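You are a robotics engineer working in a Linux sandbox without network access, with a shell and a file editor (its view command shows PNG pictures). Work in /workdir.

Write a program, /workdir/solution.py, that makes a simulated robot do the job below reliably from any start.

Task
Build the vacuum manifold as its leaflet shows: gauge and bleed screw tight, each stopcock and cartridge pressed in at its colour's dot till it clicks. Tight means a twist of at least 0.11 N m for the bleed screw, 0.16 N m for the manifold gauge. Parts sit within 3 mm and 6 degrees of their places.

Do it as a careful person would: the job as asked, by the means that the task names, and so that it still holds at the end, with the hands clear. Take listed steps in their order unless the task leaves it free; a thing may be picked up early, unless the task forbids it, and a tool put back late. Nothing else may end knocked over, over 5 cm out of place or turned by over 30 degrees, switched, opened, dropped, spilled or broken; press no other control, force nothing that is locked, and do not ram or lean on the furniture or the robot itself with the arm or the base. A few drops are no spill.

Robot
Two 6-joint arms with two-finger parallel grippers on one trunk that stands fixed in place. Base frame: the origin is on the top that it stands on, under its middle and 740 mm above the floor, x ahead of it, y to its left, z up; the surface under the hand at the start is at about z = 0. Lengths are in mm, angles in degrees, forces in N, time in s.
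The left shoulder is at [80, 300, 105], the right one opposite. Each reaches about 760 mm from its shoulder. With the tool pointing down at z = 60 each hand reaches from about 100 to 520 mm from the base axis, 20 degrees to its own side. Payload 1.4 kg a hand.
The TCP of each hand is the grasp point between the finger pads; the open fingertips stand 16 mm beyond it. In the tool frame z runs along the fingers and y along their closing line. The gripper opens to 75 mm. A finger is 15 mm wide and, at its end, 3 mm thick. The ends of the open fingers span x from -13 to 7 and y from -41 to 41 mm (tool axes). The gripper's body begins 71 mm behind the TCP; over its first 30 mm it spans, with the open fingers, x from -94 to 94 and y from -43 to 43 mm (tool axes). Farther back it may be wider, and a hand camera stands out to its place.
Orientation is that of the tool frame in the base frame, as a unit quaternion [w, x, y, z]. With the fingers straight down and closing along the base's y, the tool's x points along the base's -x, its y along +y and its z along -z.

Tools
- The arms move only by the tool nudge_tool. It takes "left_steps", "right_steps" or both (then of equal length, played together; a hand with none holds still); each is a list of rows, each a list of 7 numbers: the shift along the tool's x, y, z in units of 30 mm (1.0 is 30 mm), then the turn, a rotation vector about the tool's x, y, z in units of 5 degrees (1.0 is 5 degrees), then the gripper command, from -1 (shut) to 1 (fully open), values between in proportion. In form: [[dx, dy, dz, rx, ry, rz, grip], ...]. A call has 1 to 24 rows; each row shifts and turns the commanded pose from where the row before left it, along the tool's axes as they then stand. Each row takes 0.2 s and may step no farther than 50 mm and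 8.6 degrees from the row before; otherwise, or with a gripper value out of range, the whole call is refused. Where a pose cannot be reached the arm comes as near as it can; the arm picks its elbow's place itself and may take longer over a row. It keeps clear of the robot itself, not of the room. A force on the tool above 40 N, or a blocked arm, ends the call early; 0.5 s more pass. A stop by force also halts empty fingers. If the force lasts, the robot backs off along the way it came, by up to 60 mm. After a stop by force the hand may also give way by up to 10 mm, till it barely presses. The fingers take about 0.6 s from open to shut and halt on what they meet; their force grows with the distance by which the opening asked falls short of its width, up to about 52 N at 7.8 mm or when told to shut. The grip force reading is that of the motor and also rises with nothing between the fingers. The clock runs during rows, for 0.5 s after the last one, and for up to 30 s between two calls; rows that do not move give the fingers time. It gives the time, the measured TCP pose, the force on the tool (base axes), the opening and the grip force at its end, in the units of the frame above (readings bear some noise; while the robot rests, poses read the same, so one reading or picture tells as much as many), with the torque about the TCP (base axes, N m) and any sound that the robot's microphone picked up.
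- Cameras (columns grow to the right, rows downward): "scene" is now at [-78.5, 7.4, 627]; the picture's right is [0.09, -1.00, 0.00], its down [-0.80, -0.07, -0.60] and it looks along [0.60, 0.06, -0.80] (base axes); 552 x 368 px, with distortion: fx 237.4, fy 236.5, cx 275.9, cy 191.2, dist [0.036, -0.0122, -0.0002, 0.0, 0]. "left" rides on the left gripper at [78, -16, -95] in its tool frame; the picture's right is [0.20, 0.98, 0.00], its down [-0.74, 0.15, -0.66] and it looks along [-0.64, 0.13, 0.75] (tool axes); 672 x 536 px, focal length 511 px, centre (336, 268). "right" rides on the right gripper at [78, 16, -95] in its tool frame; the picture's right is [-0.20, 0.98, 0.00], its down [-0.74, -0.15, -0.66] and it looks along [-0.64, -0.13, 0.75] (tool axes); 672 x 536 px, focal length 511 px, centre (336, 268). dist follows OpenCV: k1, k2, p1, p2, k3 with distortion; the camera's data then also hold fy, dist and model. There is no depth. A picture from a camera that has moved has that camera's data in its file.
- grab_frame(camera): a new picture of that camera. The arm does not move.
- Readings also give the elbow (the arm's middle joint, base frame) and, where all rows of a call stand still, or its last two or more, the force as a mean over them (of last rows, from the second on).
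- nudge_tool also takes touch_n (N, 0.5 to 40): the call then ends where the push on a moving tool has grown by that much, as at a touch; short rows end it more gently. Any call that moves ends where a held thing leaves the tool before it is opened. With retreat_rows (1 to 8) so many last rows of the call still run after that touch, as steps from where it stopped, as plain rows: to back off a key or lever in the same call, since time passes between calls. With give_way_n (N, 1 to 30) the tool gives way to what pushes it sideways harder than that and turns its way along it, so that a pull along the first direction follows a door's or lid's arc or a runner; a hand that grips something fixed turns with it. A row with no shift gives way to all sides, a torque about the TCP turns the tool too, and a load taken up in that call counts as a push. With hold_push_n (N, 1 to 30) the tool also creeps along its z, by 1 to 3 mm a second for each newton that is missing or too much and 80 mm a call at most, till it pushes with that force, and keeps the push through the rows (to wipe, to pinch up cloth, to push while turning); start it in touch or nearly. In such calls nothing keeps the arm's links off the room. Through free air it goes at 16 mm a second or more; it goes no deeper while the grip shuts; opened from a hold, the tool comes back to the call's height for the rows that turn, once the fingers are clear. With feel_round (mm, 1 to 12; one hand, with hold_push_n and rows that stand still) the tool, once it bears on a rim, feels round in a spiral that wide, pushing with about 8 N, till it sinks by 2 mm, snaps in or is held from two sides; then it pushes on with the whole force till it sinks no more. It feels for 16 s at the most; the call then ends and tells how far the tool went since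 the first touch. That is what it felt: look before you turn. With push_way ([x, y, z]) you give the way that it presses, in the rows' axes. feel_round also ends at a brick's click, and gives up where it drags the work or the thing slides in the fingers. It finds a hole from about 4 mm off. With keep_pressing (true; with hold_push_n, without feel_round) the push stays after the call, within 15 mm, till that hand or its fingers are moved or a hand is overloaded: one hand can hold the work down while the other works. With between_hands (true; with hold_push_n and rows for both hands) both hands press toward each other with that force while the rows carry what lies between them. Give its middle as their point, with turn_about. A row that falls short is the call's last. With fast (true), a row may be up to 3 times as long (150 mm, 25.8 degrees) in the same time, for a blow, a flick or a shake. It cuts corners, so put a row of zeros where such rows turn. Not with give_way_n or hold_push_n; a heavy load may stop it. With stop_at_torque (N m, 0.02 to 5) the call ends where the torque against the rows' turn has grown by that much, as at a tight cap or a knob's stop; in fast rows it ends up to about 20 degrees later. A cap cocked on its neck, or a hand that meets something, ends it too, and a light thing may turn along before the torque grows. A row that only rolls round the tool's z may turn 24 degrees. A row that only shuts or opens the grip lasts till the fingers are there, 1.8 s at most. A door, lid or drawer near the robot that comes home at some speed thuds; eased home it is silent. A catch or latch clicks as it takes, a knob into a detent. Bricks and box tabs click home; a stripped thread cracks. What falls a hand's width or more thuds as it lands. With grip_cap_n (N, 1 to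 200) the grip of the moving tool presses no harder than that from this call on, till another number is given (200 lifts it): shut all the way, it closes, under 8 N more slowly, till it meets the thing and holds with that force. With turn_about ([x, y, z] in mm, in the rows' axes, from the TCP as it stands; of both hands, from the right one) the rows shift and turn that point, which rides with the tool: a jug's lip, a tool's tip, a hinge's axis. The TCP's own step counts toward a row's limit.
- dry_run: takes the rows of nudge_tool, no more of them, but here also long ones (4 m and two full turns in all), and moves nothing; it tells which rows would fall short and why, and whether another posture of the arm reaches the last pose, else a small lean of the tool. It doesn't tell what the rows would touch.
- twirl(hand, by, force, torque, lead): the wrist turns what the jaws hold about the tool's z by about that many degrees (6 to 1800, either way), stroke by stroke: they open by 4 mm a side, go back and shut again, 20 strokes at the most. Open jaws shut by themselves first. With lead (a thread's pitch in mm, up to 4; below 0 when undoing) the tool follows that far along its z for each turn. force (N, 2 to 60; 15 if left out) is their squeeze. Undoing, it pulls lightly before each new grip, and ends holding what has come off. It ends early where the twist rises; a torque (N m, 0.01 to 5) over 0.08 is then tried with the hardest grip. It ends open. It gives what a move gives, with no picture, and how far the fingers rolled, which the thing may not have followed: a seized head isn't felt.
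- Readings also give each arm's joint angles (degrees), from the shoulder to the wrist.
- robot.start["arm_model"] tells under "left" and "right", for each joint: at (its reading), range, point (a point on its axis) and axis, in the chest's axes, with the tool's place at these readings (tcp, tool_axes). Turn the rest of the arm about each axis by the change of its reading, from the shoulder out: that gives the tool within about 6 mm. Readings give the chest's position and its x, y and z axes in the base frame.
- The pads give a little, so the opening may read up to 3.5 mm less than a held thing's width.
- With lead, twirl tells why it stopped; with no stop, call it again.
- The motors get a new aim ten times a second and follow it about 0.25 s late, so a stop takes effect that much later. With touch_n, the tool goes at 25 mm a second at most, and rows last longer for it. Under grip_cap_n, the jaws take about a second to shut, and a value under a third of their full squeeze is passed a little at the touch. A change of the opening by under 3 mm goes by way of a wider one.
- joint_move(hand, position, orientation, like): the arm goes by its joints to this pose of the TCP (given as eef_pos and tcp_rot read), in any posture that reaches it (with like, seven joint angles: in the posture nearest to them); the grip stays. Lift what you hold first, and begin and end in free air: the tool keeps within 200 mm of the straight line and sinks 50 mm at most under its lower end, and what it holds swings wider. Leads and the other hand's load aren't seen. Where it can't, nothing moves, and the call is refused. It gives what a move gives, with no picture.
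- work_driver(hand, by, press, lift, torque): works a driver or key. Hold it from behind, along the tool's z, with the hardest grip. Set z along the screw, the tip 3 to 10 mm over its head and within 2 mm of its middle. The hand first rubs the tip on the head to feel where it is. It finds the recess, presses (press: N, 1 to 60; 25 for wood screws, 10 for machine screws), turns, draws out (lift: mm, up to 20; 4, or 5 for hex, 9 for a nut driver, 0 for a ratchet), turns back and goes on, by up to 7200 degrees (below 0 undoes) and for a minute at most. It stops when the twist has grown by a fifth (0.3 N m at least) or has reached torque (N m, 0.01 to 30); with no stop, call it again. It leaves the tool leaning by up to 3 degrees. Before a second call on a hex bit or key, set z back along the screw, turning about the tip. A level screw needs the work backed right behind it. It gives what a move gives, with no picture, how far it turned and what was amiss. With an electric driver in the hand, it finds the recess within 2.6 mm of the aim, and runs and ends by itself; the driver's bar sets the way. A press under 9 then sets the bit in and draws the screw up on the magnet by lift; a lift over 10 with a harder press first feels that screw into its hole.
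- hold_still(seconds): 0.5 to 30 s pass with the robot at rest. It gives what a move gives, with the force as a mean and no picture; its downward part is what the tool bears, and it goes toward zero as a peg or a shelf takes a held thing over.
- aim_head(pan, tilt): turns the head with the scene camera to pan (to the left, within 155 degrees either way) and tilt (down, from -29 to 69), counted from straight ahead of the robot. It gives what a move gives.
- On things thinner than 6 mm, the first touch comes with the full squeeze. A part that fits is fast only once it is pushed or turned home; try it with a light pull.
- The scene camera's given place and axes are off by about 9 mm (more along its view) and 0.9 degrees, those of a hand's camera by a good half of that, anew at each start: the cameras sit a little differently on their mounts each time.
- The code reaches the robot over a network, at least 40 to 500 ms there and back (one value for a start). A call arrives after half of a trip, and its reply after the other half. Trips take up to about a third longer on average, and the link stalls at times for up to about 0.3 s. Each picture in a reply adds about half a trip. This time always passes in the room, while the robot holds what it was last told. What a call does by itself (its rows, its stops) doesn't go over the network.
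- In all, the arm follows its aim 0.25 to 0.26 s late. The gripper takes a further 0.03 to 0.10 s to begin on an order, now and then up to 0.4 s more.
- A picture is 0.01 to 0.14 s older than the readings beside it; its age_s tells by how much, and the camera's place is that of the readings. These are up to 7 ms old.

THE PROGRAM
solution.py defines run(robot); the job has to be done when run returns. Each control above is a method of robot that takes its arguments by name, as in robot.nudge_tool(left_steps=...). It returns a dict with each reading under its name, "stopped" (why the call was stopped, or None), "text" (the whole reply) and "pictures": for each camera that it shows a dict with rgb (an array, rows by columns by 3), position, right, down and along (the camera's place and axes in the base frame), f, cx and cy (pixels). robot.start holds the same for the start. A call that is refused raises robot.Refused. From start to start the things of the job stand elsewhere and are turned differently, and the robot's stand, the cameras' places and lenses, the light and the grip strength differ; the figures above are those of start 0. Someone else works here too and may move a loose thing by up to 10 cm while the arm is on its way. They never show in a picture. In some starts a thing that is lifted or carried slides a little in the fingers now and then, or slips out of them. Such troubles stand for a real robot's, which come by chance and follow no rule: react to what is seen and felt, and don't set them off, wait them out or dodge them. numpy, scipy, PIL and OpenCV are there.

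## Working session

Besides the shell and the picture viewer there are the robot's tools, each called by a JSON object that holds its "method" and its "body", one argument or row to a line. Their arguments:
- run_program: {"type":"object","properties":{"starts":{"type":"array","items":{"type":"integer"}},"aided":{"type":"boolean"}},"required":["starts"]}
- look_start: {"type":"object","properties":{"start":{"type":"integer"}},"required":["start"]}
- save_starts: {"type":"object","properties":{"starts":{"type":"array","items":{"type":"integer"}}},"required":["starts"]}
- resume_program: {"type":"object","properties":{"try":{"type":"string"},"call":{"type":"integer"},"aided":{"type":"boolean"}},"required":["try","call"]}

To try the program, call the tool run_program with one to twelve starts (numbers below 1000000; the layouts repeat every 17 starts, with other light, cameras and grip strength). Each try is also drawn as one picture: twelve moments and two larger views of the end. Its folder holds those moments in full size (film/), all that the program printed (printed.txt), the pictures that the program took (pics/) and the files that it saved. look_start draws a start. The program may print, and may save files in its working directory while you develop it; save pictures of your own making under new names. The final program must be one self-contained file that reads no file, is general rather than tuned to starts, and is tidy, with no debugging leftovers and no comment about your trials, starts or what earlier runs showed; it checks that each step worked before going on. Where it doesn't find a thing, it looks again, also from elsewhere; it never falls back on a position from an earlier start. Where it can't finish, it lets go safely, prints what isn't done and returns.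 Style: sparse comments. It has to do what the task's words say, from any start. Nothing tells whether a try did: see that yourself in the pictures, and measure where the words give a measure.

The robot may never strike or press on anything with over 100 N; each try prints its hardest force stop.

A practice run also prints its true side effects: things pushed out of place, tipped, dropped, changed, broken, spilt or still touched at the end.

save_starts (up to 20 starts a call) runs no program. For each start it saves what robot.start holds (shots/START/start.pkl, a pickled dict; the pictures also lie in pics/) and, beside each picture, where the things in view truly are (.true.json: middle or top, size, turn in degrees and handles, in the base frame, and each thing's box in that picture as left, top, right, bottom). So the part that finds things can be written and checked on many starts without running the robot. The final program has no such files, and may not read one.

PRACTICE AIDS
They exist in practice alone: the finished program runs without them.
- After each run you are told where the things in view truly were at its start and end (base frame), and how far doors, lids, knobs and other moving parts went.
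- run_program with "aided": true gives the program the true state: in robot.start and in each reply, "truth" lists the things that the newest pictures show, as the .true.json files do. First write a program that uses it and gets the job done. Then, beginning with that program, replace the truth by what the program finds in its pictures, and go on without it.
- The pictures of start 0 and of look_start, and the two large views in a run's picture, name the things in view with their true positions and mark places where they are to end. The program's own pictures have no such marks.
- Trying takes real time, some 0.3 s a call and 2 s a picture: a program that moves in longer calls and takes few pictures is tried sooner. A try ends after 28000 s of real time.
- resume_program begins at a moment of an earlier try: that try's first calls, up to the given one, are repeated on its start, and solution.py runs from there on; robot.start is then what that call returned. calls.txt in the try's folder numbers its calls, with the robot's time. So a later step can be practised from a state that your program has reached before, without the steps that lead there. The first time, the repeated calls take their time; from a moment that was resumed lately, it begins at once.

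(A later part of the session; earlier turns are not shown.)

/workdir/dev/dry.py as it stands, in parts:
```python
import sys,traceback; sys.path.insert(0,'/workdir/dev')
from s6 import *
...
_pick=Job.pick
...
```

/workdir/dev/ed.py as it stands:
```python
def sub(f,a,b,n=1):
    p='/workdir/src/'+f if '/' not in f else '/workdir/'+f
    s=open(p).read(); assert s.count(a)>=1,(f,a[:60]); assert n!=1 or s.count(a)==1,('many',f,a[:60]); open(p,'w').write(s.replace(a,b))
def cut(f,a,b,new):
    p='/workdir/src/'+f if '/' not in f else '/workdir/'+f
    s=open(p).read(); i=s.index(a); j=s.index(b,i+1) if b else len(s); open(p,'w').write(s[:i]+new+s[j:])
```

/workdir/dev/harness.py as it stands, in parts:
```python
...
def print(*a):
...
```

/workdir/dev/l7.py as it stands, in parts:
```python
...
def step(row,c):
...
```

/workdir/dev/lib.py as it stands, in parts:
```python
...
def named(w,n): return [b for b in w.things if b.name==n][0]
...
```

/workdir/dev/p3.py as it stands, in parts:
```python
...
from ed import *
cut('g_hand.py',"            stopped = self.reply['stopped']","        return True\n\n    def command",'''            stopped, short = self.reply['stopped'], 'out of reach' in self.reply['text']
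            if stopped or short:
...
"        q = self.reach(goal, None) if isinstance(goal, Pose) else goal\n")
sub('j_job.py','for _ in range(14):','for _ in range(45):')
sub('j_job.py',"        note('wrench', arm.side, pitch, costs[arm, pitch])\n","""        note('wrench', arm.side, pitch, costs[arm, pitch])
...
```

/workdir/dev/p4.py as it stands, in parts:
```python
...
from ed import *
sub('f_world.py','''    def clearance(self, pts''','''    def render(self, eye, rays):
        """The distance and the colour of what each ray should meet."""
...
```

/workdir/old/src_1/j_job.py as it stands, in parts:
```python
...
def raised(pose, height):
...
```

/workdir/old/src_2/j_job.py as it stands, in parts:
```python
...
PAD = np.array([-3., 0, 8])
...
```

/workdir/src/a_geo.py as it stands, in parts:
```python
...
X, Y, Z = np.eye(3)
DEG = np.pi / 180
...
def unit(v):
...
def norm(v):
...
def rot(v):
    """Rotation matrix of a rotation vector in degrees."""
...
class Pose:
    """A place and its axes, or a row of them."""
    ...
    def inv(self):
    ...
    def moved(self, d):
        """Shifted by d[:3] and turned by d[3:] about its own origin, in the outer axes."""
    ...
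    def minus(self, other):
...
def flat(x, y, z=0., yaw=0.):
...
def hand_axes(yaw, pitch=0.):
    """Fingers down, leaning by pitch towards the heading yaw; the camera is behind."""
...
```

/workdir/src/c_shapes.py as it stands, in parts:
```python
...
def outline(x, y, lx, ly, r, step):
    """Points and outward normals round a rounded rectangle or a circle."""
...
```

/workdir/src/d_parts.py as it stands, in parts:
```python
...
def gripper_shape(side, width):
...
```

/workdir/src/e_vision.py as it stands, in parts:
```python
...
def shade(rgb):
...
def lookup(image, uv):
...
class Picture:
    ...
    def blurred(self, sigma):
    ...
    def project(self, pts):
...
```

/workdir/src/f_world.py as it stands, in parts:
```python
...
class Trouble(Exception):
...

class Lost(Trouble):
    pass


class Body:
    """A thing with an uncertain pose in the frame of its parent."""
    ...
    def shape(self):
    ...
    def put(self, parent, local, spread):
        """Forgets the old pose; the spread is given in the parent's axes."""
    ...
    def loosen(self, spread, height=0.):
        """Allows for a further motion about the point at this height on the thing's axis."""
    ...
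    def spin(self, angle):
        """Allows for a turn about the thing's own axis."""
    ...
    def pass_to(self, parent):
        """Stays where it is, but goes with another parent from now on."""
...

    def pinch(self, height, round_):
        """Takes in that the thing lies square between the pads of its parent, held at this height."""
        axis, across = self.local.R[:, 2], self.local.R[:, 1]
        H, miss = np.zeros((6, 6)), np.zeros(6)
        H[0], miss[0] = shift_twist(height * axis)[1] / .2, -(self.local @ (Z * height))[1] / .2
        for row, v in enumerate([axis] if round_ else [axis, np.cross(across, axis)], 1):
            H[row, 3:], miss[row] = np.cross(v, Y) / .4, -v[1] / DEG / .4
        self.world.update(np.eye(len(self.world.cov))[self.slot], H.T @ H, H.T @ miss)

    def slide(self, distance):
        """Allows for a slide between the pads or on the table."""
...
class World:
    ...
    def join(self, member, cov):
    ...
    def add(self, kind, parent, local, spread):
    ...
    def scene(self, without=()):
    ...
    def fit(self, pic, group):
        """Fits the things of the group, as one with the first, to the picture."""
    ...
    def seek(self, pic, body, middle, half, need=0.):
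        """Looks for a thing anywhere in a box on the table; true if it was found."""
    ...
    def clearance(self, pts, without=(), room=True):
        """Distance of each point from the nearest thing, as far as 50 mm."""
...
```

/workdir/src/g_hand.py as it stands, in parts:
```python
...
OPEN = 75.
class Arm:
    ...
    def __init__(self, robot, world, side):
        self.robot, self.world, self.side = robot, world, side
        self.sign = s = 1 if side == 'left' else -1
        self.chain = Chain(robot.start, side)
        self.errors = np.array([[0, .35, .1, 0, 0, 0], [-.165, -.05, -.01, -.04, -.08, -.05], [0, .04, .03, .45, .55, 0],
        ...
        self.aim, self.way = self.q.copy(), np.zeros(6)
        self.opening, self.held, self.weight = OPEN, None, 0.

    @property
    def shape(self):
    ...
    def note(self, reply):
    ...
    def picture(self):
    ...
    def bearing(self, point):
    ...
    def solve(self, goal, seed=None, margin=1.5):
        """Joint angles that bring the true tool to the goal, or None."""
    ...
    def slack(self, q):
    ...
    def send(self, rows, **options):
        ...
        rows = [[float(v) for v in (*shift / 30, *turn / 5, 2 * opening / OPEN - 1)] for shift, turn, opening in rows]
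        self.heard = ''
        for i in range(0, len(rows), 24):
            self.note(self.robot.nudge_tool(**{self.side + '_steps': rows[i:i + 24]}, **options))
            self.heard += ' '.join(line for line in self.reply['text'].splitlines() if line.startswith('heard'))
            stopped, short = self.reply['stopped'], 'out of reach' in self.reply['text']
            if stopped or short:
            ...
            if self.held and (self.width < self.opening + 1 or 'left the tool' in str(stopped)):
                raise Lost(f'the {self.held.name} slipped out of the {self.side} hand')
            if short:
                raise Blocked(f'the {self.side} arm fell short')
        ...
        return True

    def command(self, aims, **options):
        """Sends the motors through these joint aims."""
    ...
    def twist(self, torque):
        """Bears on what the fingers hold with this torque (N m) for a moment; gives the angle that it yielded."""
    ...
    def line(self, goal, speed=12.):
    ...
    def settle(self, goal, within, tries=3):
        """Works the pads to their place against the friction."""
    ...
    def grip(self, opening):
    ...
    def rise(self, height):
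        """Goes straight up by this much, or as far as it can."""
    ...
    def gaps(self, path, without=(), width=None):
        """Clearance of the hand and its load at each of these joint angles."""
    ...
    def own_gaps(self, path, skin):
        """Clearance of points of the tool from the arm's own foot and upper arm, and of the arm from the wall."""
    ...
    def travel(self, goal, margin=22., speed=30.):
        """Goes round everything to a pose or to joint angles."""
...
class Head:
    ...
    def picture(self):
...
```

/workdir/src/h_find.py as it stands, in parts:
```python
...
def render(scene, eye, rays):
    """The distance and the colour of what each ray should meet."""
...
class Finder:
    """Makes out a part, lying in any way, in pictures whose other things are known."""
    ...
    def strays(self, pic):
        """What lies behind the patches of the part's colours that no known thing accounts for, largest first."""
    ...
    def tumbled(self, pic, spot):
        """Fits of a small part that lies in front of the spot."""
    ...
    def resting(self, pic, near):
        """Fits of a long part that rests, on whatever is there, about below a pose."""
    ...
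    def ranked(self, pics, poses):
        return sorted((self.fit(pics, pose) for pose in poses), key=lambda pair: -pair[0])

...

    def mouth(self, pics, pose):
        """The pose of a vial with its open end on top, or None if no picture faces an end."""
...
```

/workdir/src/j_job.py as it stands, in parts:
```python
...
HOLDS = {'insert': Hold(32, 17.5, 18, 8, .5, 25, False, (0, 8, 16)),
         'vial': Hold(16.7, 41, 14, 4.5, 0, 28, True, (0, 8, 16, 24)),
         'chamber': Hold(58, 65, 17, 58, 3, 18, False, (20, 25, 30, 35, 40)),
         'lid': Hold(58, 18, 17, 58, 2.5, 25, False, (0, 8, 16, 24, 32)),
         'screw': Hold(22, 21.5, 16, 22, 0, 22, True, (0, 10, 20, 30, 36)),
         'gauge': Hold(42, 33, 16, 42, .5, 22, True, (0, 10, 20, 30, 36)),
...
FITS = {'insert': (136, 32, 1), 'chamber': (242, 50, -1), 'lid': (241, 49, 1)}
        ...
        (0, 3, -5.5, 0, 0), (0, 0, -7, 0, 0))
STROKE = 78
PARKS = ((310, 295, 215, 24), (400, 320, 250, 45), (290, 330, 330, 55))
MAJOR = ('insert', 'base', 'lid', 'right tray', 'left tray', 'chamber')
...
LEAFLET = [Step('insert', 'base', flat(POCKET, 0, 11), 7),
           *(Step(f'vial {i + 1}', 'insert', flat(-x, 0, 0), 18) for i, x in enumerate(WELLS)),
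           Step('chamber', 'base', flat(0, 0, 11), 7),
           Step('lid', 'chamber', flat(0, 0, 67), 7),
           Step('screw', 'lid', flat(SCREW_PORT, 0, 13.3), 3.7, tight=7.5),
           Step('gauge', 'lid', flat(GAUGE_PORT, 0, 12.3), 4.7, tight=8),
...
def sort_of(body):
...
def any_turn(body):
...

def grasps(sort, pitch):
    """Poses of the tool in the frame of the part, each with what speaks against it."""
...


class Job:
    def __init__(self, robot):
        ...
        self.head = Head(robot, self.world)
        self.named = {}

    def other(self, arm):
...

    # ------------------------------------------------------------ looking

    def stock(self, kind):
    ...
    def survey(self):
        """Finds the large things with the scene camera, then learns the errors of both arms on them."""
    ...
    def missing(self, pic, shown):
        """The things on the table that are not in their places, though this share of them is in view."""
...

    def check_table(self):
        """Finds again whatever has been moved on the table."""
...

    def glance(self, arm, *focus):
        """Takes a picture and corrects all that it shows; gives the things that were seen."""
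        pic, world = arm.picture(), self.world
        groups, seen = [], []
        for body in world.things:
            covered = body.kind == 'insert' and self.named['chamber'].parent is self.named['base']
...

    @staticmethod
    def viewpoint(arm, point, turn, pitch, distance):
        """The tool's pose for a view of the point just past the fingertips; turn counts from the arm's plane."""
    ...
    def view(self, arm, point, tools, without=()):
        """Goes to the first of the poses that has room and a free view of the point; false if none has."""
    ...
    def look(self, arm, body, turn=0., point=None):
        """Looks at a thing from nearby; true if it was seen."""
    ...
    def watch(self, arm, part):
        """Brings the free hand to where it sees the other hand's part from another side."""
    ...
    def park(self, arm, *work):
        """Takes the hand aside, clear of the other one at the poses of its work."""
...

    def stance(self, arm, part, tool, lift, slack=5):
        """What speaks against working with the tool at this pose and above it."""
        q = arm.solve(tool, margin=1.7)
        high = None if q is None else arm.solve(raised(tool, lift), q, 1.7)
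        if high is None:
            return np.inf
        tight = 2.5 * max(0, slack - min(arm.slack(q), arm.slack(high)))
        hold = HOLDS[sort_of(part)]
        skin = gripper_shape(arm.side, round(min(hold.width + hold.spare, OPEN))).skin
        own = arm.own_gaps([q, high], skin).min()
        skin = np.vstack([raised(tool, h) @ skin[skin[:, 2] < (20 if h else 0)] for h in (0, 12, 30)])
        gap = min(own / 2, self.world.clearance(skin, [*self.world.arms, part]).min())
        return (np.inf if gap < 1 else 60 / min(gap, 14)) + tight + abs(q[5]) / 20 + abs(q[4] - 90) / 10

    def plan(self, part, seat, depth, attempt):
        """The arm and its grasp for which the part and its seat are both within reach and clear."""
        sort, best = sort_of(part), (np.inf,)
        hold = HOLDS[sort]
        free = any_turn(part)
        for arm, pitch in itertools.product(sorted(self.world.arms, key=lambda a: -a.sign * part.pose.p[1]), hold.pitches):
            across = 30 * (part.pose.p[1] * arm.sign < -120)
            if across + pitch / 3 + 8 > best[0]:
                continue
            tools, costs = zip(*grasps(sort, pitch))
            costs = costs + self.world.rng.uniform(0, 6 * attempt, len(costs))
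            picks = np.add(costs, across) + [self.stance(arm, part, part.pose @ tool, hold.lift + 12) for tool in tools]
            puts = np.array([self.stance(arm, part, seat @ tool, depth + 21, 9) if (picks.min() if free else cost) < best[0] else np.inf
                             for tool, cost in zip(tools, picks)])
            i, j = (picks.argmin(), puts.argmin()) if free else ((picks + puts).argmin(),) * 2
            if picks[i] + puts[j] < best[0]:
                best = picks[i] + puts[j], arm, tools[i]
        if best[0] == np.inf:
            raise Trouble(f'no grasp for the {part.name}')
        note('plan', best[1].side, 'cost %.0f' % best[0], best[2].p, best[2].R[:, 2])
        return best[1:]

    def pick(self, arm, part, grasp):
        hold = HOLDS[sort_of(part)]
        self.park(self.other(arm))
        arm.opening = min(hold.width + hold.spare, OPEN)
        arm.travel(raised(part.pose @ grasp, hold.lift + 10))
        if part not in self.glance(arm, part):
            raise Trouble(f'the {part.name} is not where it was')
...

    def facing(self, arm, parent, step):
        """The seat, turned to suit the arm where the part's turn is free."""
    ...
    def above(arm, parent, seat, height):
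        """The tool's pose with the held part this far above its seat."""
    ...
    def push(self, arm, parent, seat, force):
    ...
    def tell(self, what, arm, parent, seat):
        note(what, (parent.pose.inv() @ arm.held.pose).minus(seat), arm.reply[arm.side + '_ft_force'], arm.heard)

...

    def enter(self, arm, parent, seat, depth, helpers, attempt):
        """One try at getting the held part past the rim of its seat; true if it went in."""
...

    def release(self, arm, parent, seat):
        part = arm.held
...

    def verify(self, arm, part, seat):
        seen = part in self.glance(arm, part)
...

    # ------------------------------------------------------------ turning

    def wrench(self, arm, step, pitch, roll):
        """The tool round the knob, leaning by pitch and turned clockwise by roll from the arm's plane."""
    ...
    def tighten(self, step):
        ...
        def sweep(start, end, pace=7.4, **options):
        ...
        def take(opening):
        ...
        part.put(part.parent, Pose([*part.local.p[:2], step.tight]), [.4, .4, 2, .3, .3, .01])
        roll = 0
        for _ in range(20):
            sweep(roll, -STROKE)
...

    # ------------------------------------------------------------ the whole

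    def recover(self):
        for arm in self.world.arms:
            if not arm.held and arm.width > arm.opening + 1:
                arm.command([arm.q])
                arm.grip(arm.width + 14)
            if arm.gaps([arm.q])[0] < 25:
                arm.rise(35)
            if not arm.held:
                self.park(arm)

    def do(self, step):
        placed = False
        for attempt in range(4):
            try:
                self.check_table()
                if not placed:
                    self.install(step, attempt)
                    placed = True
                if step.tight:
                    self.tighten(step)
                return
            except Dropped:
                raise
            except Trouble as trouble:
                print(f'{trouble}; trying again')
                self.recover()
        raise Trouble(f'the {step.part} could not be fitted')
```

```bash
cd /workdir; cat > /tmp/e5.py <<'EOF'
import sys; sys.path.insert(0,'/workdir/dev')
from ed import *
J='j_job.py'
# ---- world / arm
sub('f_world.py','''class Lost(Trouble):
    pass


''','')
sub('f_world.py','''    def pinch(self''','''    def lose(self):
        """No longer counts on the thing's being where it was."""
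        self.pass_to(None)
        self.world.things.remove(self)

    def pinch(self''')
sub('g_hand.py','''        self.heard = ''
        for i in''','''        for i in''')
sub('g_hand.py','''            self.heard += ' '.join(line for line in self.reply['text'].splitlines() if line.startswith('heard'))
''','''            self.clicked |= any(line.startswith('heard') and 'snap' in line for line in self.reply['text'].splitlines())
''')
sub('g_hand.py','''                raise Lost(f'the {self.held.name} slipped out of the {self.side} hand')
''','''                part, self.held, self.weight = self.held, None, 0.
                part.lose()
                raise Trouble(f'the {part.name} slipped out of the {self.side} hand')
''')
sub('g_hand.py','''        self.opening, self.held, self.weight = OPEN, None, 0.
''','''        self.opening, self.held, self.weight = OPEN, None, 0.
        self.clicked = self.steep = False
''')
sub('h_find.py',"return sorted((self.fit(pics, pose) for pose in poses), key=lambda pair: -pair[0])",
 "return sorted((self.fit(pics, pose) for pose in poses), key=lambda pair: pair[1].tilt / 5000 - pair[0])")
cut('h_find.py','    def mouth(',None,'''    def is_mouth(self, pic, pose):
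        """Whether the top of a vial is its open end: the bottom is of one even shade."""
        disc = pose @ np.vstack([outline(0, 0, 2 * r, 2 * r, r, 1)[0] + Z * 55 for r in (2, 3.5, 5, 6)])
        low, high = np.percentile(lookup(pic.blurred(.6), pic.project(disc)[None])[0], (10, 90), axis=0)
        note('mouth', unit(pic.pose.p - pose @ (Z * 55)) @ pose.R[:, 2] * 100, '%.3f' % norm(high - low))
        return norm(high - low) > .17
''')
# ---- grasps
cut(J,'def grasps(','class Job:','''def grasps(sort, pitch, sink):
    """Poses of the tool in the frame of the part, each with what speaks against it.

    Steep grasps, for a part that has fallen over, have a sink: how far the pads stay short of its axis.
    """
    hold = HOLDS[sort]
    if sink is not None:
        height = 46.5 if sort == 'stopcock' else hold.height
        ways = [(heading, height, sink * np.sign(pitch), 2 * sink + 8 * (pitch < 0)) for heading in range(0, 360, 15)]
    elif sort == 'stopcock':
        ways = [(side + off, hold.height + 1.3 * abs(off) ** .5 * (abs(off) > 8), 0, 5 * (abs(off) > 8) + abs(off) / 5)
                for side in (90, 270) for off in (0, 8, -8, 20, -20, 35, -35, 50, -50)]
    elif hold.round:
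        ways = [(heading, hold.height, 0, 0) for heading in range(0, 360, 15)]
    else:
        ways = [(heading, hold.height, along, along / 4) for heading in (0, 180) for along in (0, 25, 45)]
    for heading, height, short, cost in ways:
        R = hand_axes(heading, pitch)
        yield Pose(rot(Z * heading) @ [-short, 0, height] - R @ PAD, R), cost + abs(pitch) / 3


def backed(tool, distance):
    """The tool raised within the plane of its pads."""
    return tool.moved(unit(Z - tool.R[:, 1] * tool.R[2, 1]) * distance)


''')
sub(J,"STROKE = 78\n","STEEP = [(side * pitch, sink) for pitch in range(0, 170, 7) for side in (1, -1) for sink in (0, 3, 5.5)]\nSTROKE = 78\n")
sub(J,'''        self.named = {}
''','''        self.table = Body(self.world, 'table')
        self.named, self.homes = {}, {}
''')
sub(J,'''        pic, world = arm.picture(), self.world
        groups, seen = [], []
''','''        arm.latest = pic = arm.picture()
        world, groups, seen = self.world, [], []
''')
sub('g_hand.py',"self.opening, self.held, self.weight = OPEN, None, 0.\n","self.opening, self.held, self.weight, self.latest = OPEN, None, 0., None\n")
cut(J,'    def stance(','    def facing(','''    def stance(self, arm, part, tool, lift, slack=5):
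        """What speaks against working with the tool at this pose and above it."""
        q = arm.solve(tool, margin=1.7) if tool.R[2, 2] < -.1 and abs(tool.R[2, 1]) < .55 else None
        high = None if q is None else arm.solve(backed(tool, lift), q, 1.7)
        if high is None:
            return np.inf
        tight = 2.5 * max(0, slack - min(arm.slack(q), arm.slack(high)))
        hold = HOLDS[sort_of(part)]
        skin = gripper_shape(arm.side, round(min(hold.width + hold.spare, OPEN))).skin
        own = arm.own_gaps([q, high], skin).min()
        skin = np.vstack([backed(tool, h) @ skin[skin[:, 2] < (20 if h else 0)] for h in (0, 12, 30)])
        gap = min(own / 2, self.world.clearance(skin, [*self.world.arms, part]).min())
        return (np.inf if gap < 1 else 60 / min(gap, 14)) + tight + abs(q[5]) / 20 + abs(q[4] - 90) / 10

    def plan(self, part, seat, depth, attempt, steep=False, arms=None):
        """The arm and its grasp for which the part and its seat are both within reach and clear, if there is one."""
        sort, best = sort_of(part), (np.inf,)
        hold, free = HOLDS[sort], steep or any_turn(part)
        styles = STEEP if steep else [(pitch, None) for pitch in hold.pitches]
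        for arm, (pitch, sink) in itertools.product(arms or self.nearest(part.pose.p), styles):
            across = 30 * (part.pose.p[1] * arm.sign < -120)
            if across + abs(pitch) / 3 + 8 > best[0]:
                continue
            tools, costs = zip(*grasps(sort, pitch, sink))
            costs = costs + self.world.rng.uniform(0, 6 * min(attempt, 3), len(costs))
            picks = np.add(costs, across) + [self.stance(arm, part, part.pose @ tool, hold.lift + 12) for tool in tools]
            puts = np.array([self.stance(arm, part, seat @ tool, depth + 21, 9) if (picks.min() if free else cost) < best[0] else np.inf
                             for tool, cost in zip(tools, picks)])
            i, j = (picks.argmin(), puts.argmin()) if free else ((picks + puts).argmin(),) * 2
            if picks[i] + puts[j] < best[0]:
                best = picks[i] + puts[j], arm, tools[i], steep
        note('plan', best[1].side, 'cost %.0f' % best[0], best[2].p, best[2].R[:, 2], steep) if best[1:] else note('no plan', steep)
        return best[1:]

    def pick(self, part, arm, grasp, steep):
        hold, height = HOLDS[sort_of(part)], (grasp @ PAD)[2]
        self.park(self.other(arm), part.pose @ grasp, backed(part.pose @ grasp, hold.lift + 10))
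        arm.opening = min(hold.width + hold.spare, OPEN)
        arm.travel(backed(part.pose @ grasp, hold.lift + 10))
        if part not in self.glance(arm, part):
            if not self.look(arm, part):
                part.lose()
                raise Trouble(f'the {part.name} is not where it was')
            arm.travel(backed(part.pose @ grasp, hold.lift + 10))
        arm.line(backed(part.pose @ grasp, 18))
        if not {part, part.parent} & {*self.glance(arm, part)}:
            raise Trouble(f'the {part.name} cannot be made out')
        arm.settle(backed(part.pose @ grasp, 18), 3, 1)
        arm.line(part.pose @ grasp, 6)
        arm.settle(part.pose @ grasp, 1.3)
        note('before grip', (arm.pose.inv() @ part.pose).inv().minus(grasp))
        arm.grip(hold.width - hold.squeeze)
        if not max(arm.opening + 1, hold.width - 4) < arm.width < hold.width + 5:
            arm.grip(hold.width + hold.spare)
            raise Trouble(f'the fingers missed the {part.name}')
        self.homes[part] = part.pose
        part.pass_to(arm)
        part.loosen(np.multiply([.4, 1.5, .3, 2, 1, .01 if hold.round else 2], 1 + 2 * steep), height)
        part.pinch(height, hold.round)
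        part.spin(15 * (steep and sort_of(part) == 'stopcock'))
        arm.held, arm.weight, arm.steep = part, hold.weight, steep
        arm.line(backed(arm.pose, hold.lift), 8)
        self.check_hold(arm)
        note('in hand', part.local.inv().minus(grasp), arm.width)

    def fetch(self, part, seat, depth, attempt):
        """Takes a part so that it can go into its seat; one that lies badly is first laid down another way."""
        round_ = HOLDS[sort_of(part)].round
        plan = (part.pose.tilt < 8 or not round_) and self.plan(part, seat, depth, attempt)
        plan = plan or round_ and self.plan(part, seat, depth, attempt, True)
        if plan:
            return self.pick(part, *plan)
        tilts = (55, 90, 104) if part.kind in ('screw', 'gauge') else (90,) if round_ else ()
        for tilt, arm in itertools.product(tilts, self.nearest(part.pose.p)):
            for place in itertools.islice(self.free_places(arm, part, rot(Y * tilt)), 0, 6, 2):
                plan = self.plan(part, place, 9, attempt, True, [arm])
                if plan:
                    self.pick(part, *plan)
                    self.put_down(arm, place)
                    raise Trouble(f'the {part.name} had to be turned round')
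        raise Trouble(f'no grasp for the {part.name}')

    def free_places(self, arm, part, attitude):
        """Poses of the part on the bare table, those handiest for the arm first; the attitude counts from its plane."""
        spots = np.array(list(itertools.product(range(150, 481, 30), range(-330, 331, 30), [0])))
        for spot in spots[np.argsort(np.abs(np.linalg.norm(spots - arm.chain.points[0] * [1, 1, 0], axis=1) - 270))]:
            R = rot(Z * arm.bearing(spot)) @ attitude
            pts = part.shape.skin @ R.T
            if self.world.clearance((pts + spot) * [1, 1, 0] + Z * 36, [*self.world.arms, part]).min() > 35:
                yield Pose(spot - Z * pts[:, 2].min(), R)

    def put_down(self, arm, place):
        part, place = arm.held, self.facing(arm, self.table, place, 9)
        self.park(self.other(arm), self.above(arm, self.table, place, 0))
        arm.travel(self.above(arm, self.table, place, 30))
        self.glance(arm)
        arm.line(self.above(arm, self.table, place, 1), 5)
        self.release(arm, self.table, place)
        part.lose()

    def check_hold(self, arm, *focus):
        """Measures the held part anew, as it may have slid between the pads; gives the things seen."""
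        arm.held.slide(.25)
        arm.held.spin(5 * (sort_of(arm.held) == 'stopcock'))
        seen = self.glance(arm, arm.held, *focus)
        if arm.held not in seen:
            raise Trouble(f'the {arm.held.name} cannot be made out in the hand')
        return seen

''')
cut(J,'    def facing(','    @staticmethod\n    def above','''    def facing(self, arm, parent, seat, depth):
        """The seat, turned to suit the arm where the part's turn is free."""
        if not (arm.steep or any_turn(arm.held)):
            return seat
        return min((seat @ flat(0, 0, 0, turn) for turn in range(0, 360, 5 if arm.steep else 10)),
                   key=lambda seat: self.stance(arm, arm.held, self.above(arm, parent, seat, 0), depth + 21))

    def carry(self, arm, parent, seat, depth, second_look):
        """Brings the held part over its seat; gives the other arm too if its camera looks on."""
        part, other = arm.held, self.other(arm)
        self.park(other, *(self.above(arm, parent, seat, height) for height in (0, depth + 20)))
        arm.travel(self.above(arm, parent, seat, depth + 20))
        seen = self.check_hold(arm, parent)
        watched = second_look and self.watch(other, part)
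        if watched:
            seen += self.glance(other, part, parent)
        if not any(body.root is parent.root for body in seen):
            raise Trouble(f'the {parent.name} is not where it was')
        return [other] if watched else []

''')
sub(J,"arm.reply[arm.side + '_ft_force'], arm.heard)","arm.reply[arm.side + '_ft_force'], arm.clicked)")
cut(J,'    def enter(','    def release(','''    def enter(self, arm, parent, seat, step, helpers, attempt):
        """One try at getting the held part home in its seat; true if it went."""
        part, arm.clicked = arm.held, False
        (self.hook_in if part.kind in FITS else self.peg_in)(arm, parent, seat, step.depth, helpers, attempt)
        self.tell('down', arm, parent, seat)
        inside = step.depth - min(2.4, .5 * step.depth)
        if self.height(part, parent, seat) > inside:
            self.push(arm, parent, seat, 3.5)
        for force in (13, 19, 26) if step.snaps else (4, 8):
            height = self.height(part, parent, seat)
            if height > (step.depth - .7 if step.snaps and force < 20 else inside):
                break
            if 3 < height < inside and not arm.clicked:
                arm.line(self.above(arm, parent, seat, 0), 4)
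            if not arm.clicked:
                self.push(arm, parent, seat, force)
            if arm.clicked if step.snaps else self.height(part, parent, seat) < max(2.2, .3 * step.depth):
                return True
        if not arm.clicked:
            arm.line(self.above(arm, parent, seat, step.depth + 12), 4)
        return arm.clicked

''')
cut(J,'    def verify(','    # ------------------------------------------------------------ turning','''    def sits(self, arm, part, seat):
        seen = part in self.glance(arm, part)
        if not seen:
            part.loosen([1, 1, 3, 2, 2, 1])
            seen = self.look(arm, part) or self.look(arm, part, 40 * arm.sign)
        note('left at', part.local.minus(seat), seen)
        return seen and self.height(part, part.parent, seat) < 2.6

    def install(self, step, attempt):
        part, parent = self.named[step.part], self.named[step.parent]
        if part.parent in self.world.arms:
            part.slide(1.5)
        else:
            self.fetch(part, parent.pose @ step.seat, step.depth, attempt)
        arm = part.parent
        if arm.steep and step.snaps and sort_of(part) == 'stopcock':
            # Stood loosely in its port, it can be taken anew with its handle the right way.
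            self.install(step._replace(seat=raised(step.seat, 15), depth=6, snaps=False), attempt)
            return self.install(step, 0)
        seat = self.facing(arm, parent, step.seat, step.depth)
        helpers = self.carry(arm, parent, seat, step.depth, attempt > 0 or part.kind in MAJOR)
        if not any(self.enter(arm, parent, seat, step, helpers, i) for i in range(7)):
            raise Trouble(f'the {part.name} does not go in')
        self.release(arm, parent, seat)
        if not self.sits(arm, part, seat) and not arm.clicked:
            part.lose()
            raise Trouble(f'the {part.name} does not sit in its place')

''')
sub(J,'''        self.park(self.other(arm))
        arm.opening = hold.width + 16
        hover = raised(self.wrench(arm, step, pitch + 12, 0), 32)
''','''        def holds():
            """Whether the knob bears a hard twist without giving way."""
            for _ in range(45):
                yielded, borne = arm.twist(-Z * .58), arm.reply[arm.side + '_wrist_torque'][2]
                note('hold', yielded, arm.reply[arm.side + '_wrist_torque'])
                if yielded < .45 and borne > .32:
                    return True
                if yielded > 2 and borne < .12 or arm.slack(arm.q) < 1:
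                    break
            return False

        hover = raised(self.wrench(arm, step, pitch + 12, 0), 32)
        self.park(self.other(arm), hover)
        arm.opening = hold.width + 16
''')
cut(J,"        roll = 0\n","    # ------------------------------------------------------------ the whole",'''        roll, tight = 0, False
        for _ in range(24):
            sweep(roll, -STROKE)
            take(hold.width - 4)
            free = sweep(-STROKE, STROKE, stop_at_torque=.12)
            note('stroke', arm.width, arm.reply[arm.side + '_ft_force'], arm.reply[arm.side + '_wrist_torque'], arm.pose.minus(self.wrench(arm, step, pitch, STROKE)))
            if not free:
                sweep(let_go(), -45)
                take(0)
                free = sweep(-45, -3, 2, stop_at_torque=.25)
                note('twist', free, arm.q[5], arm.aim[5], arm.reply[arm.side + '_wrist_torque'])
                tight = holds()
            roll = let_go()
            if tight:
                break
        arm.line(hover)
        if not (tight and self.sits(arm, part, seat)):
            raise Trouble(f'the {part.name} is not tight')

    # ------------------------------------------------------------ finding a part again

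    def peek(self, point, way, distance):
        """A picture of the point from as near the given direction as an arm gets, or None."""
        views = [(unit(tool @ arm.camera.local.p - point) @ unit(way) - .15 * i - more / 1000, arm, tool)
                 for i, arm in enumerate(self.nearest(point))
                 for turn, pitch, more in itertools.product(range(-100, 101, 20), (-20, -8, 5, 15, 25, 38), (0, 40))
                 for tool in [self.viewpoint(arm, point, turn, pitch, distance + more)]]
        for _, arm, tool in sorted(views, key=lambda view: -view[0]):
            if arm.solve(tool) is not None:
                self.park(self.other(arm), tool)
                if self.view(arm, point, [tool]):
                    self.glance(arm)
                    arm.latest.pose, arm.latest.others = arm.camera.pose, self.world.scene()
                    return arm.latest

    def suspects(self, finder, near):
        """Lists of poses, each for one thing that looks like the part; the table is searched outward from near."""
        if finder.sort in FITS:
            pic = self.head.picture()
            pic.others = self.world.scene()
            yield finder.resting(pic, near)
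        points = sorted(itertools.product((170, 330, 490), range(-360, 361, 180)), key=lambda xy: norm(xy - near.p[:2]))
        for way, xy in itertools.product((Z, Z - X + Y, Z - X - Y), [near.p[:2], *points]):
            top = 999 - render(self.world.scene(self.world.arms), np.r_[xy, 999], -Z[None])[0][0]
            pic = self.peek(np.r_[xy, top + 8], way, 290)
            if pic and finder.sort in FITS:
                yield finder.resting(pic, Pose(np.r_[xy, 0], near.R))
            elif pic:
                found = [finder.tumbled(pic, spot) for spot in finder.strays(pic)]
                yield from sorted(filter(None, found), key=lambda fits: -fits[0][0])

    def examine(self, finder, fits, holes):
        """Looks at a suspect from two sides; gives its pose if it is the part."""
        guess = fits[0][1]
        point = guess @ finder.middle
        back = unit((self.nearest(point)[0].chain.points[0] - point) * [1, 1, 0])
        self.world.room.append((finder.shape, guess))
        pics = [self.peek(point, Z + rot(Z * side) @ back, 240 if finder.sort in FITS else 210) for side in (50, -50)]
        self.world.room.pop()
        if not all(pics):
            return None
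        poses = [pose for _, pose in fits[:6]] + [pose for pose in holes if norm(pose @ finder.middle - point) < 45]
        if finder.sort not in FITS:
            poses += [pose for _, pose in finder.tumbled(pics[0], point - Z * 10)[:5]] + [Pose(point - finder.middle - Z * 10)]
        share, pose = finder.ranked(pics, poses)[0]
        apart = self.world.clearance(pose @ (Z * HOLDS[finder.sort].height)[None], self.world.arms, False)[0] > 2
        note('examined', '%.2f %.2f' % (fits[0][0], share), pose @ finder.middle, pose.tilt, apart)
        return pose if share > finder.shape.need + .12 and (apart or finder.sort in FITS) else None

    def find(self, step):
        """Looks for a part that has got away."""
        part, seat = self.named[step.part], self.named[step.parent].pose @ step.seat
        finder, holes = Finder(self.world, part), [seat, raised(seat, .7 * step.depth), self.homes.get(part, part.pose)]
        for arm in self.world.arms:
            arm.grip(OPEN)
        poses = (self.examine(finder, fits, holes) for fits in self.suspects(finder, part.pose)
                 if fits and fits[0][0] > part.shape.need)
        pose = next(filter(None, poses), None)
        if pose is None:
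            raise Trouble(f'the {part.name} is nowhere to be seen')
        if part.kind == 'vial':
            pose = self.mouth_up(finder, pose)
        part.put(None, pose, [1.2, 1.2, 1.2, 1.5, 1.5, 1.5])
        self.world.things.append(part)

    def mouth_up(self, finder, pose):
        """The pose of a vial, turned end for end if its bottom was taken for its top."""
        ends = [pose, pose @ Pose(Z * 55, rot(X * 180))]
        middle = pose @ (Z * 27.5)
        ends.sort(key=lambda end: -end.R[:, 2] @ (2.5 * Z + unit(self.nearest(middle)[0].chain.points[0] - middle)))
        self.world.room.append((finder.shape, pose))
        pic = self.peek(ends[0] @ (Z * 55), ends[0].R[:, 2] + .4 * Z, 200)
        self.world.room.pop()
        if pic is None:
            raise Trouble('the mouth of the vial cannot be seen')
        return ends[not finder.is_mouth(pic, finder.fit([pic], ends[0])[1])]

''')
cut(J,"    def recover(self)",None,'''    def recover(self):
        """Brings the hands into the open after something went wrong."""
        for arm in self.world.arms:
            with contextlib.suppress(Trouble):
                if not arm.held and arm.width > arm.opening + 1:
                    arm.command([arm.q])
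                    arm.grip(arm.width + 14)
                if arm.gaps([arm.q])[0] < 40:
                    arm.rise(35)
        for arm in self.world.arms * 2:
            if not arm.held:
                with contextlib.suppress(Trouble):
                    self.park(arm)

    def let_go(self):
        """Lays down whatever a hand still holds."""
        for arm in self.world.arms:
            if arm.held:
                attitude = rot(-Z * arm.bearing(arm.held.pose.p)) @ arm.held.pose.R
                places = (place for place in self.free_places(arm, arm.held, attitude)
                          if self.stance(arm, arm.held, place @ arm.held.local.inv(), 30) < np.inf)
                for place in itertools.islice(places, 1):
                    self.put_down(arm, place)

    def do(self, step):
        part, placed = self.named[step.part], False
        for attempt in range(8):
            try:
                if attempt in (4, 6):
                    self.let_go()
                self.check_table()
                if part not in self.world.things:
                    self.find(step)
                if not placed:
                    self.install(step, attempt)
                    placed = True
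                if step.tight:
                    self.tighten(step)
                return
            except (Trouble, self.robot.Refused) as trouble:
                print(f'{trouble}; trying again')
                self.recover()
        raise Trouble(f'the {step.part} could not be fitted')


def run(robot):
    job, left = Job(robot), list(LEAFLET)
    try:
        job.survey()
        while left:
            job.do(left[0])
            del left[0]
    except (Trouble, robot.Refused) as trouble:
        print(f'{trouble}. Not done: ' + ', '.join(step.part for step in left))
        with contextlib.suppress(Trouble, robot.Refused):
            job.let_go()
    else:
        print('The manifold is built.')
    job.recover()
''')
sub(J,'''    # ------------------------------------------------------------ looking
''','''    def nearest(self, point):
        return sorted(self.world.arms, key=lambda arm: -arm.sign * point[1])

    # ------------------------------------------------------------ looking
''')
EOF
python /tmp/e5.py && python dev/build.py && OMP_NUM_THREADS=1 timeout 500 python dev/smoke.py 30 2>&1 | tail -12; cat dev/dry.py
```

```text
[44] the insert is not where it was; trying again
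smoke ok
import sys,traceback; sys.path.insert(0,'/workdir/dev')
from s6 import *
import lib
out=[]
lib.note=lambda *a: (out.append(a), print("     ",*a) if a[0]=="route" and os.environ.get("V") else 0)
import os
def send(s,rows,**k):
    s.moved_to(np.clip(s.aim-s.way*LAG-s.carrying(s.aim),*s.chain.range.T)); s.heard='snap' if s.held and sort_of(s.held) in('stopcock','cartridge') and s.held.pose.p[2]<(65 if 'stopc' in s.held.kind else 111) and len(rows)==5 else ''
    w=s.job.wanted if s.opening<s.job.wanted else s.opening
    s.reply={**s.reply,s.side+'_wrist_torque':np.array([0,0,.4])}
    s.width=w; s.job.calls+=1+len(rows)//25
    return not k
Arm.send=send; Arm.restate=lambda s:None; Arm.picture=lambda s:None
Arm.twist=lambda s,t:0
_carry=Job.carry
if os.environ.get('W'): Job.carry=lambda s,a,b,c,d,e:_carry(s,a,b,c,d,True)
_pick=Job.pick
def pick(s,arm,part,grasp):
    s.wanted=HOLDS[sort_of(part)].width; s.line.append('%s:%s%d'%(''.join(w[:2] if len(part.name.split())==1 else w[0] for w in part.name.split()),arm.side[0],np.arccos(-grasp.R[2,2])/DEG+.5)); _pick(s,arm,part,grasp)
Job.pick=pick
Job.glance=lambda s,arm,*f:list(s.world.things)
Job.check_table=lambda s:None
_watch=Job.watch
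def watch(s,*a):
    r=_watch(s,*a)
    if not r: s.line.append('NOWATCH')
    return r
Job.watch=watch
WALLS=[-464,-474,-418,-432,-486,-456,-442,-478,-474,-502,-448,-448,-470,-422,-488,-422,-438]
def placed(s,seed=0):
    st=pickle.load(open(f'shots/{s}/start.pkl','rb')); job=Job(Fake(st)); job.line=[]; job.wanted=0; job.calls=0
    P=truth_poses(json.load(open(f'shots/{s}/pics/000_scene.true.json'))['things'])
    for k in MAJOR: job.stock(k).local=P[k]
    job.world.put_wall(WALLS[s]+3); rng=np.random.default_rng(seed+s)
    for arm in job.world.arms:
        arm.job=job; arm.correct(rng.multivariate_normal(np.zeros(36),job.world.cov[arm.slot,arm.slot]))
    job.world.cov*=1e-4
    return job
if __name__=='__main__':
  for s in eval(sys.argv[1]):
    job=placed(s,int(sys.argv[2]) if sys.argv[2:] else 0); t=time.time(); lib.print=lambda *a: job.line.append('<<%s>>'%a[0])
    try:
        for arm in job.world.arms: job.park(arm)
        for step in LEAFLET: job.do(step)
        for arm in job.world.arms: job.park(arm)
    except Trouble as e: job.line.append('ENDED %s'%e)
    except Exception: traceback.print_exc()
    print(s,'%.0fs'%(time.time()-t),job.calls,' '.join(job.line),flush=True)
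```

```bash
cd /workdir; cat > /tmp/e6.py <<'EOF'
import sys; sys.path.insert(0,'/workdir/dev')
from ed import *
J='j_job.py'
cut(J,'    def check_table(','    def glance(','''    def check_table(self, suspicious=False):
        """Finds again whatever has been moved on the table; true if something was."""
        if not suspicious and not any(self.missing(self.head.picture(), .7)):
            return False
        for arm in self.world.arms:
            self.park(arm)
        pic, moved = self.head.picture(), False
        for body, share in list(self.missing(pic, .3)):
            was = body.pose
            if self.world.seek(pic, body, was.p, (130, 130), share + .15):
                print(f'the {body.name} has been moved by {norm(body.pose.p - was.p):.0f} mm')
                moved = True
        return moved

''')
sub(J,'''            if not self.look(arm, part):
                part.lose()
                raise''','''            if self.check_table(True):
                raise Trouble(f'the way to the {part.name} has changed')
            if not self.look(arm, part):
                part.lose()
                raise''')
sub(J,'''                if part not in self.world.things:
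                    self.find(step)
''','''                if part not in self.world.things and not self.find(step):
                    print(f'the {part.name} is nowhere to be seen')
                    break
''')
sub(J,'''        """Looks for a part that has got away."""''','''        """Looks for a part that has got away; true if it was found."""''')
cut(J,'''        if pose is None:
            raise Trouble(f'the {part.name} is nowhere''','    def mouth_up','''        if pose:
            part.put(None, self.mouth_up(finder, pose) if part.kind == 'vial' else pose, [1.2, 1.2, 1.2, 1.5, 1.5, 1.5])
            self.world.things.append(part)
        return bool(pose)

''')
sub('dev/dry.py',"s.heard='snap' if s.held and","s.clicked|=bool(s.held and")
sub('dev/dry.py',"and len(rows)==5 else ''","and len(rows)==5)")
sub('dev/dry.py',"def pick(s,arm,part,grasp):","def pick(s,part,arm,grasp,steep):")
sub('dev/dry.py',"_pick(s,arm,part,grasp)","_pick(s,part,arm,grasp,steep)")
sub('dev/dry.py',"arm.side[0],np.arccos(-grasp.R[2,2])/DEG+.5)","arm.side[0]+'!'*steep+'f'*bool(grasp.R[2,0]>.01),np.arccos(-grasp.R[2,2])/DEG+.5)")
sub('dev/dry.py',"Job.check_table=lambda s:None","Job.check_table=lambda s,*a:None")
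sub('dev/dry.py',"class","class",0) if 0 else 0
EOF
python /tmp/e6.py; grep -n "class Fake" -A6 dev/s6.py | head -10; cat > dev/dry2.py <<'EOF'
import sys; sys.path.insert(0,'/workdir/dev')
from dry import *
def find(s,step):
    p=s.named[step.part]; p.put(None,p.pose,np.zeros(6)); s.world.things.append(p); return True
Job.find=find
def lying(job,part,rng,kind):
    seat=job.named['base'].pose.p
    for _ in range(500):
        xy=part.pose.p+(seat-part.pose.p)*rng.uniform(0,1.2)+rng.normal(size=3)*45
        R=rot(Z*rng.uniform(0,360))@rot(Y*kind)@rot(Z*(rng.choice([20,160]) if 'stopc' in part.kind else 0))
        pts=part.shape.skin@R.T; pose=Pose([xy[0],xy[1],-pts[:,2].min()],R)
        q=pose@part.shape.skin; q[:,2]=9
        g=job.world.clearance(q,[part,*job.world.arms]).min()
        if g>1: return pose,g
rng=np.random.default_rng(int(sys.argv[2]))
for s in eval(sys.argv[1]):
    job=placed(s); lib.print=lambda *a: job.line.append('<<%s>>'%a[0][:-14])
    for arm in job.world.arms: job.park(arm)
    picks={LEAFLET[i].part for i in (rng.integers(1,5),7,8,rng.integers(9,13),rng.integers(13,17))}
    for step in LEAFLET:
        part=job.named[step.part]
        if step.part in picks:
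            tilt={'vial':90,'stopcock':90,'cartridge':87}.get(sort_of(part)) or rng.choice([52,52,90,180])
            j=copy.deepcopy(job); j.line=job.line=[]; p=j.named[step.part]; pose,g=lying(j,p,rng,tilt); p.put(None,pose,np.zeros(6)); t=time.time()
            _t=Job.tighten; Job.tighten=lambda *a:0; _p=Job.plan; fails=[0]
            def plan(*a,**k):
                if sum('no grasp' in l for l in j.line)>0: return ()
                return _p(*a,**k)
            Job.plan=plan
            try: j.do(step); r='ok'
            except Trouble as e: r='FAIL'
            except Exception: traceback.print_exc(); r='EXC'
            Job.tighten=_t; Job.plan=_p
            print(s,r,step.part,tilt,pose.p[:2].round(),'az %.0f gap %.0f'%(np.arctan2(*pose.R[1::-1,2])/DEG,g),'%.0fs'%(time.time()-t),' '.join(j.line[:5]),flush=True)
        part.put(job.named[step.parent],step.seat if not step.tight else Pose([*step.seat.p[:2],step.tight]),np.zeros(6))
EOF
(OMP_NUM_THREADS=1 timeout 560 python dev/dry2.py "[0,2,4,6]" 1 > /tmp/o0 2>&1 &  OMP_NUM_THREADS=1 timeout 560 python dev/dry2.py "[1,3,5,7]" 2 > /tmp/o1 2>&1; wait); cat /tmp/o0 /tmp/o1 | cut -c1-200
```

```text
5:class Fake:
6-    Refused=KeyError
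7-    def __init__(s,st): s.start=st
8-    def grab_frame(s,camera):
9-        if camera!='scene': raise Stop
10-        return s.start
11-    def aim_head(s,**k): print('  LOOK AGAIN'); raise Stop
0 ok vial 2 90 [312. 111.] az -166 gap 9 57s v2:l!63
0 ok screw 180 [248. 102.] az 48 gap 9 396s sc:l!154 <<the screw had to be turned round>> sc:r!f63
0 ok gauge 52 [233. 129.] az 175 gap 9 20s ga:l!28
0 ok green stopcock 90 [163. -89.] az 100 gap 9 23s gs:r!70 gs:r28
0 ok blue cartridge 87 [ 359. -184.] az -80 gap 4 31s bc:r!f56
2 ok vial 2 90 [277. 244.] az -129 gap 9 19s v2:l!63
1 ok vial 4 90 [186.  35.] az 68 gap 9 44s v4:l!63
1 ok screw 52 [227. 126.] az -12 gap 9 25s sc:l!56
1 ok gauge 180 [203. 137.] az -39 gap 9 254s ga:l!140 <<the gauge had to be turned round>> ga:l!77
1 ok yellow stopcock 90 [ 200. -206.] az -115 gap 9 65s ys:l!105 <<the yellow stopcock had to be turned round>> ys:l!84 ys:r20
1 ok red cartridge 87 [ 343. -379.] az -59 gap 9 59s rc:r!112 <<no clear way for the right arm>> <<the right arm cannot reach [303.  57. 156.]>> <<the right arm cannot reach [303.  57. 156.]>> <<the r
3 ok vial 4 90 [295. 196.] az -179 gap 9 16s v4:l!f49
3 ok screw 52 [246. 214.] az -139 gap 9 10s sc:l!21
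```

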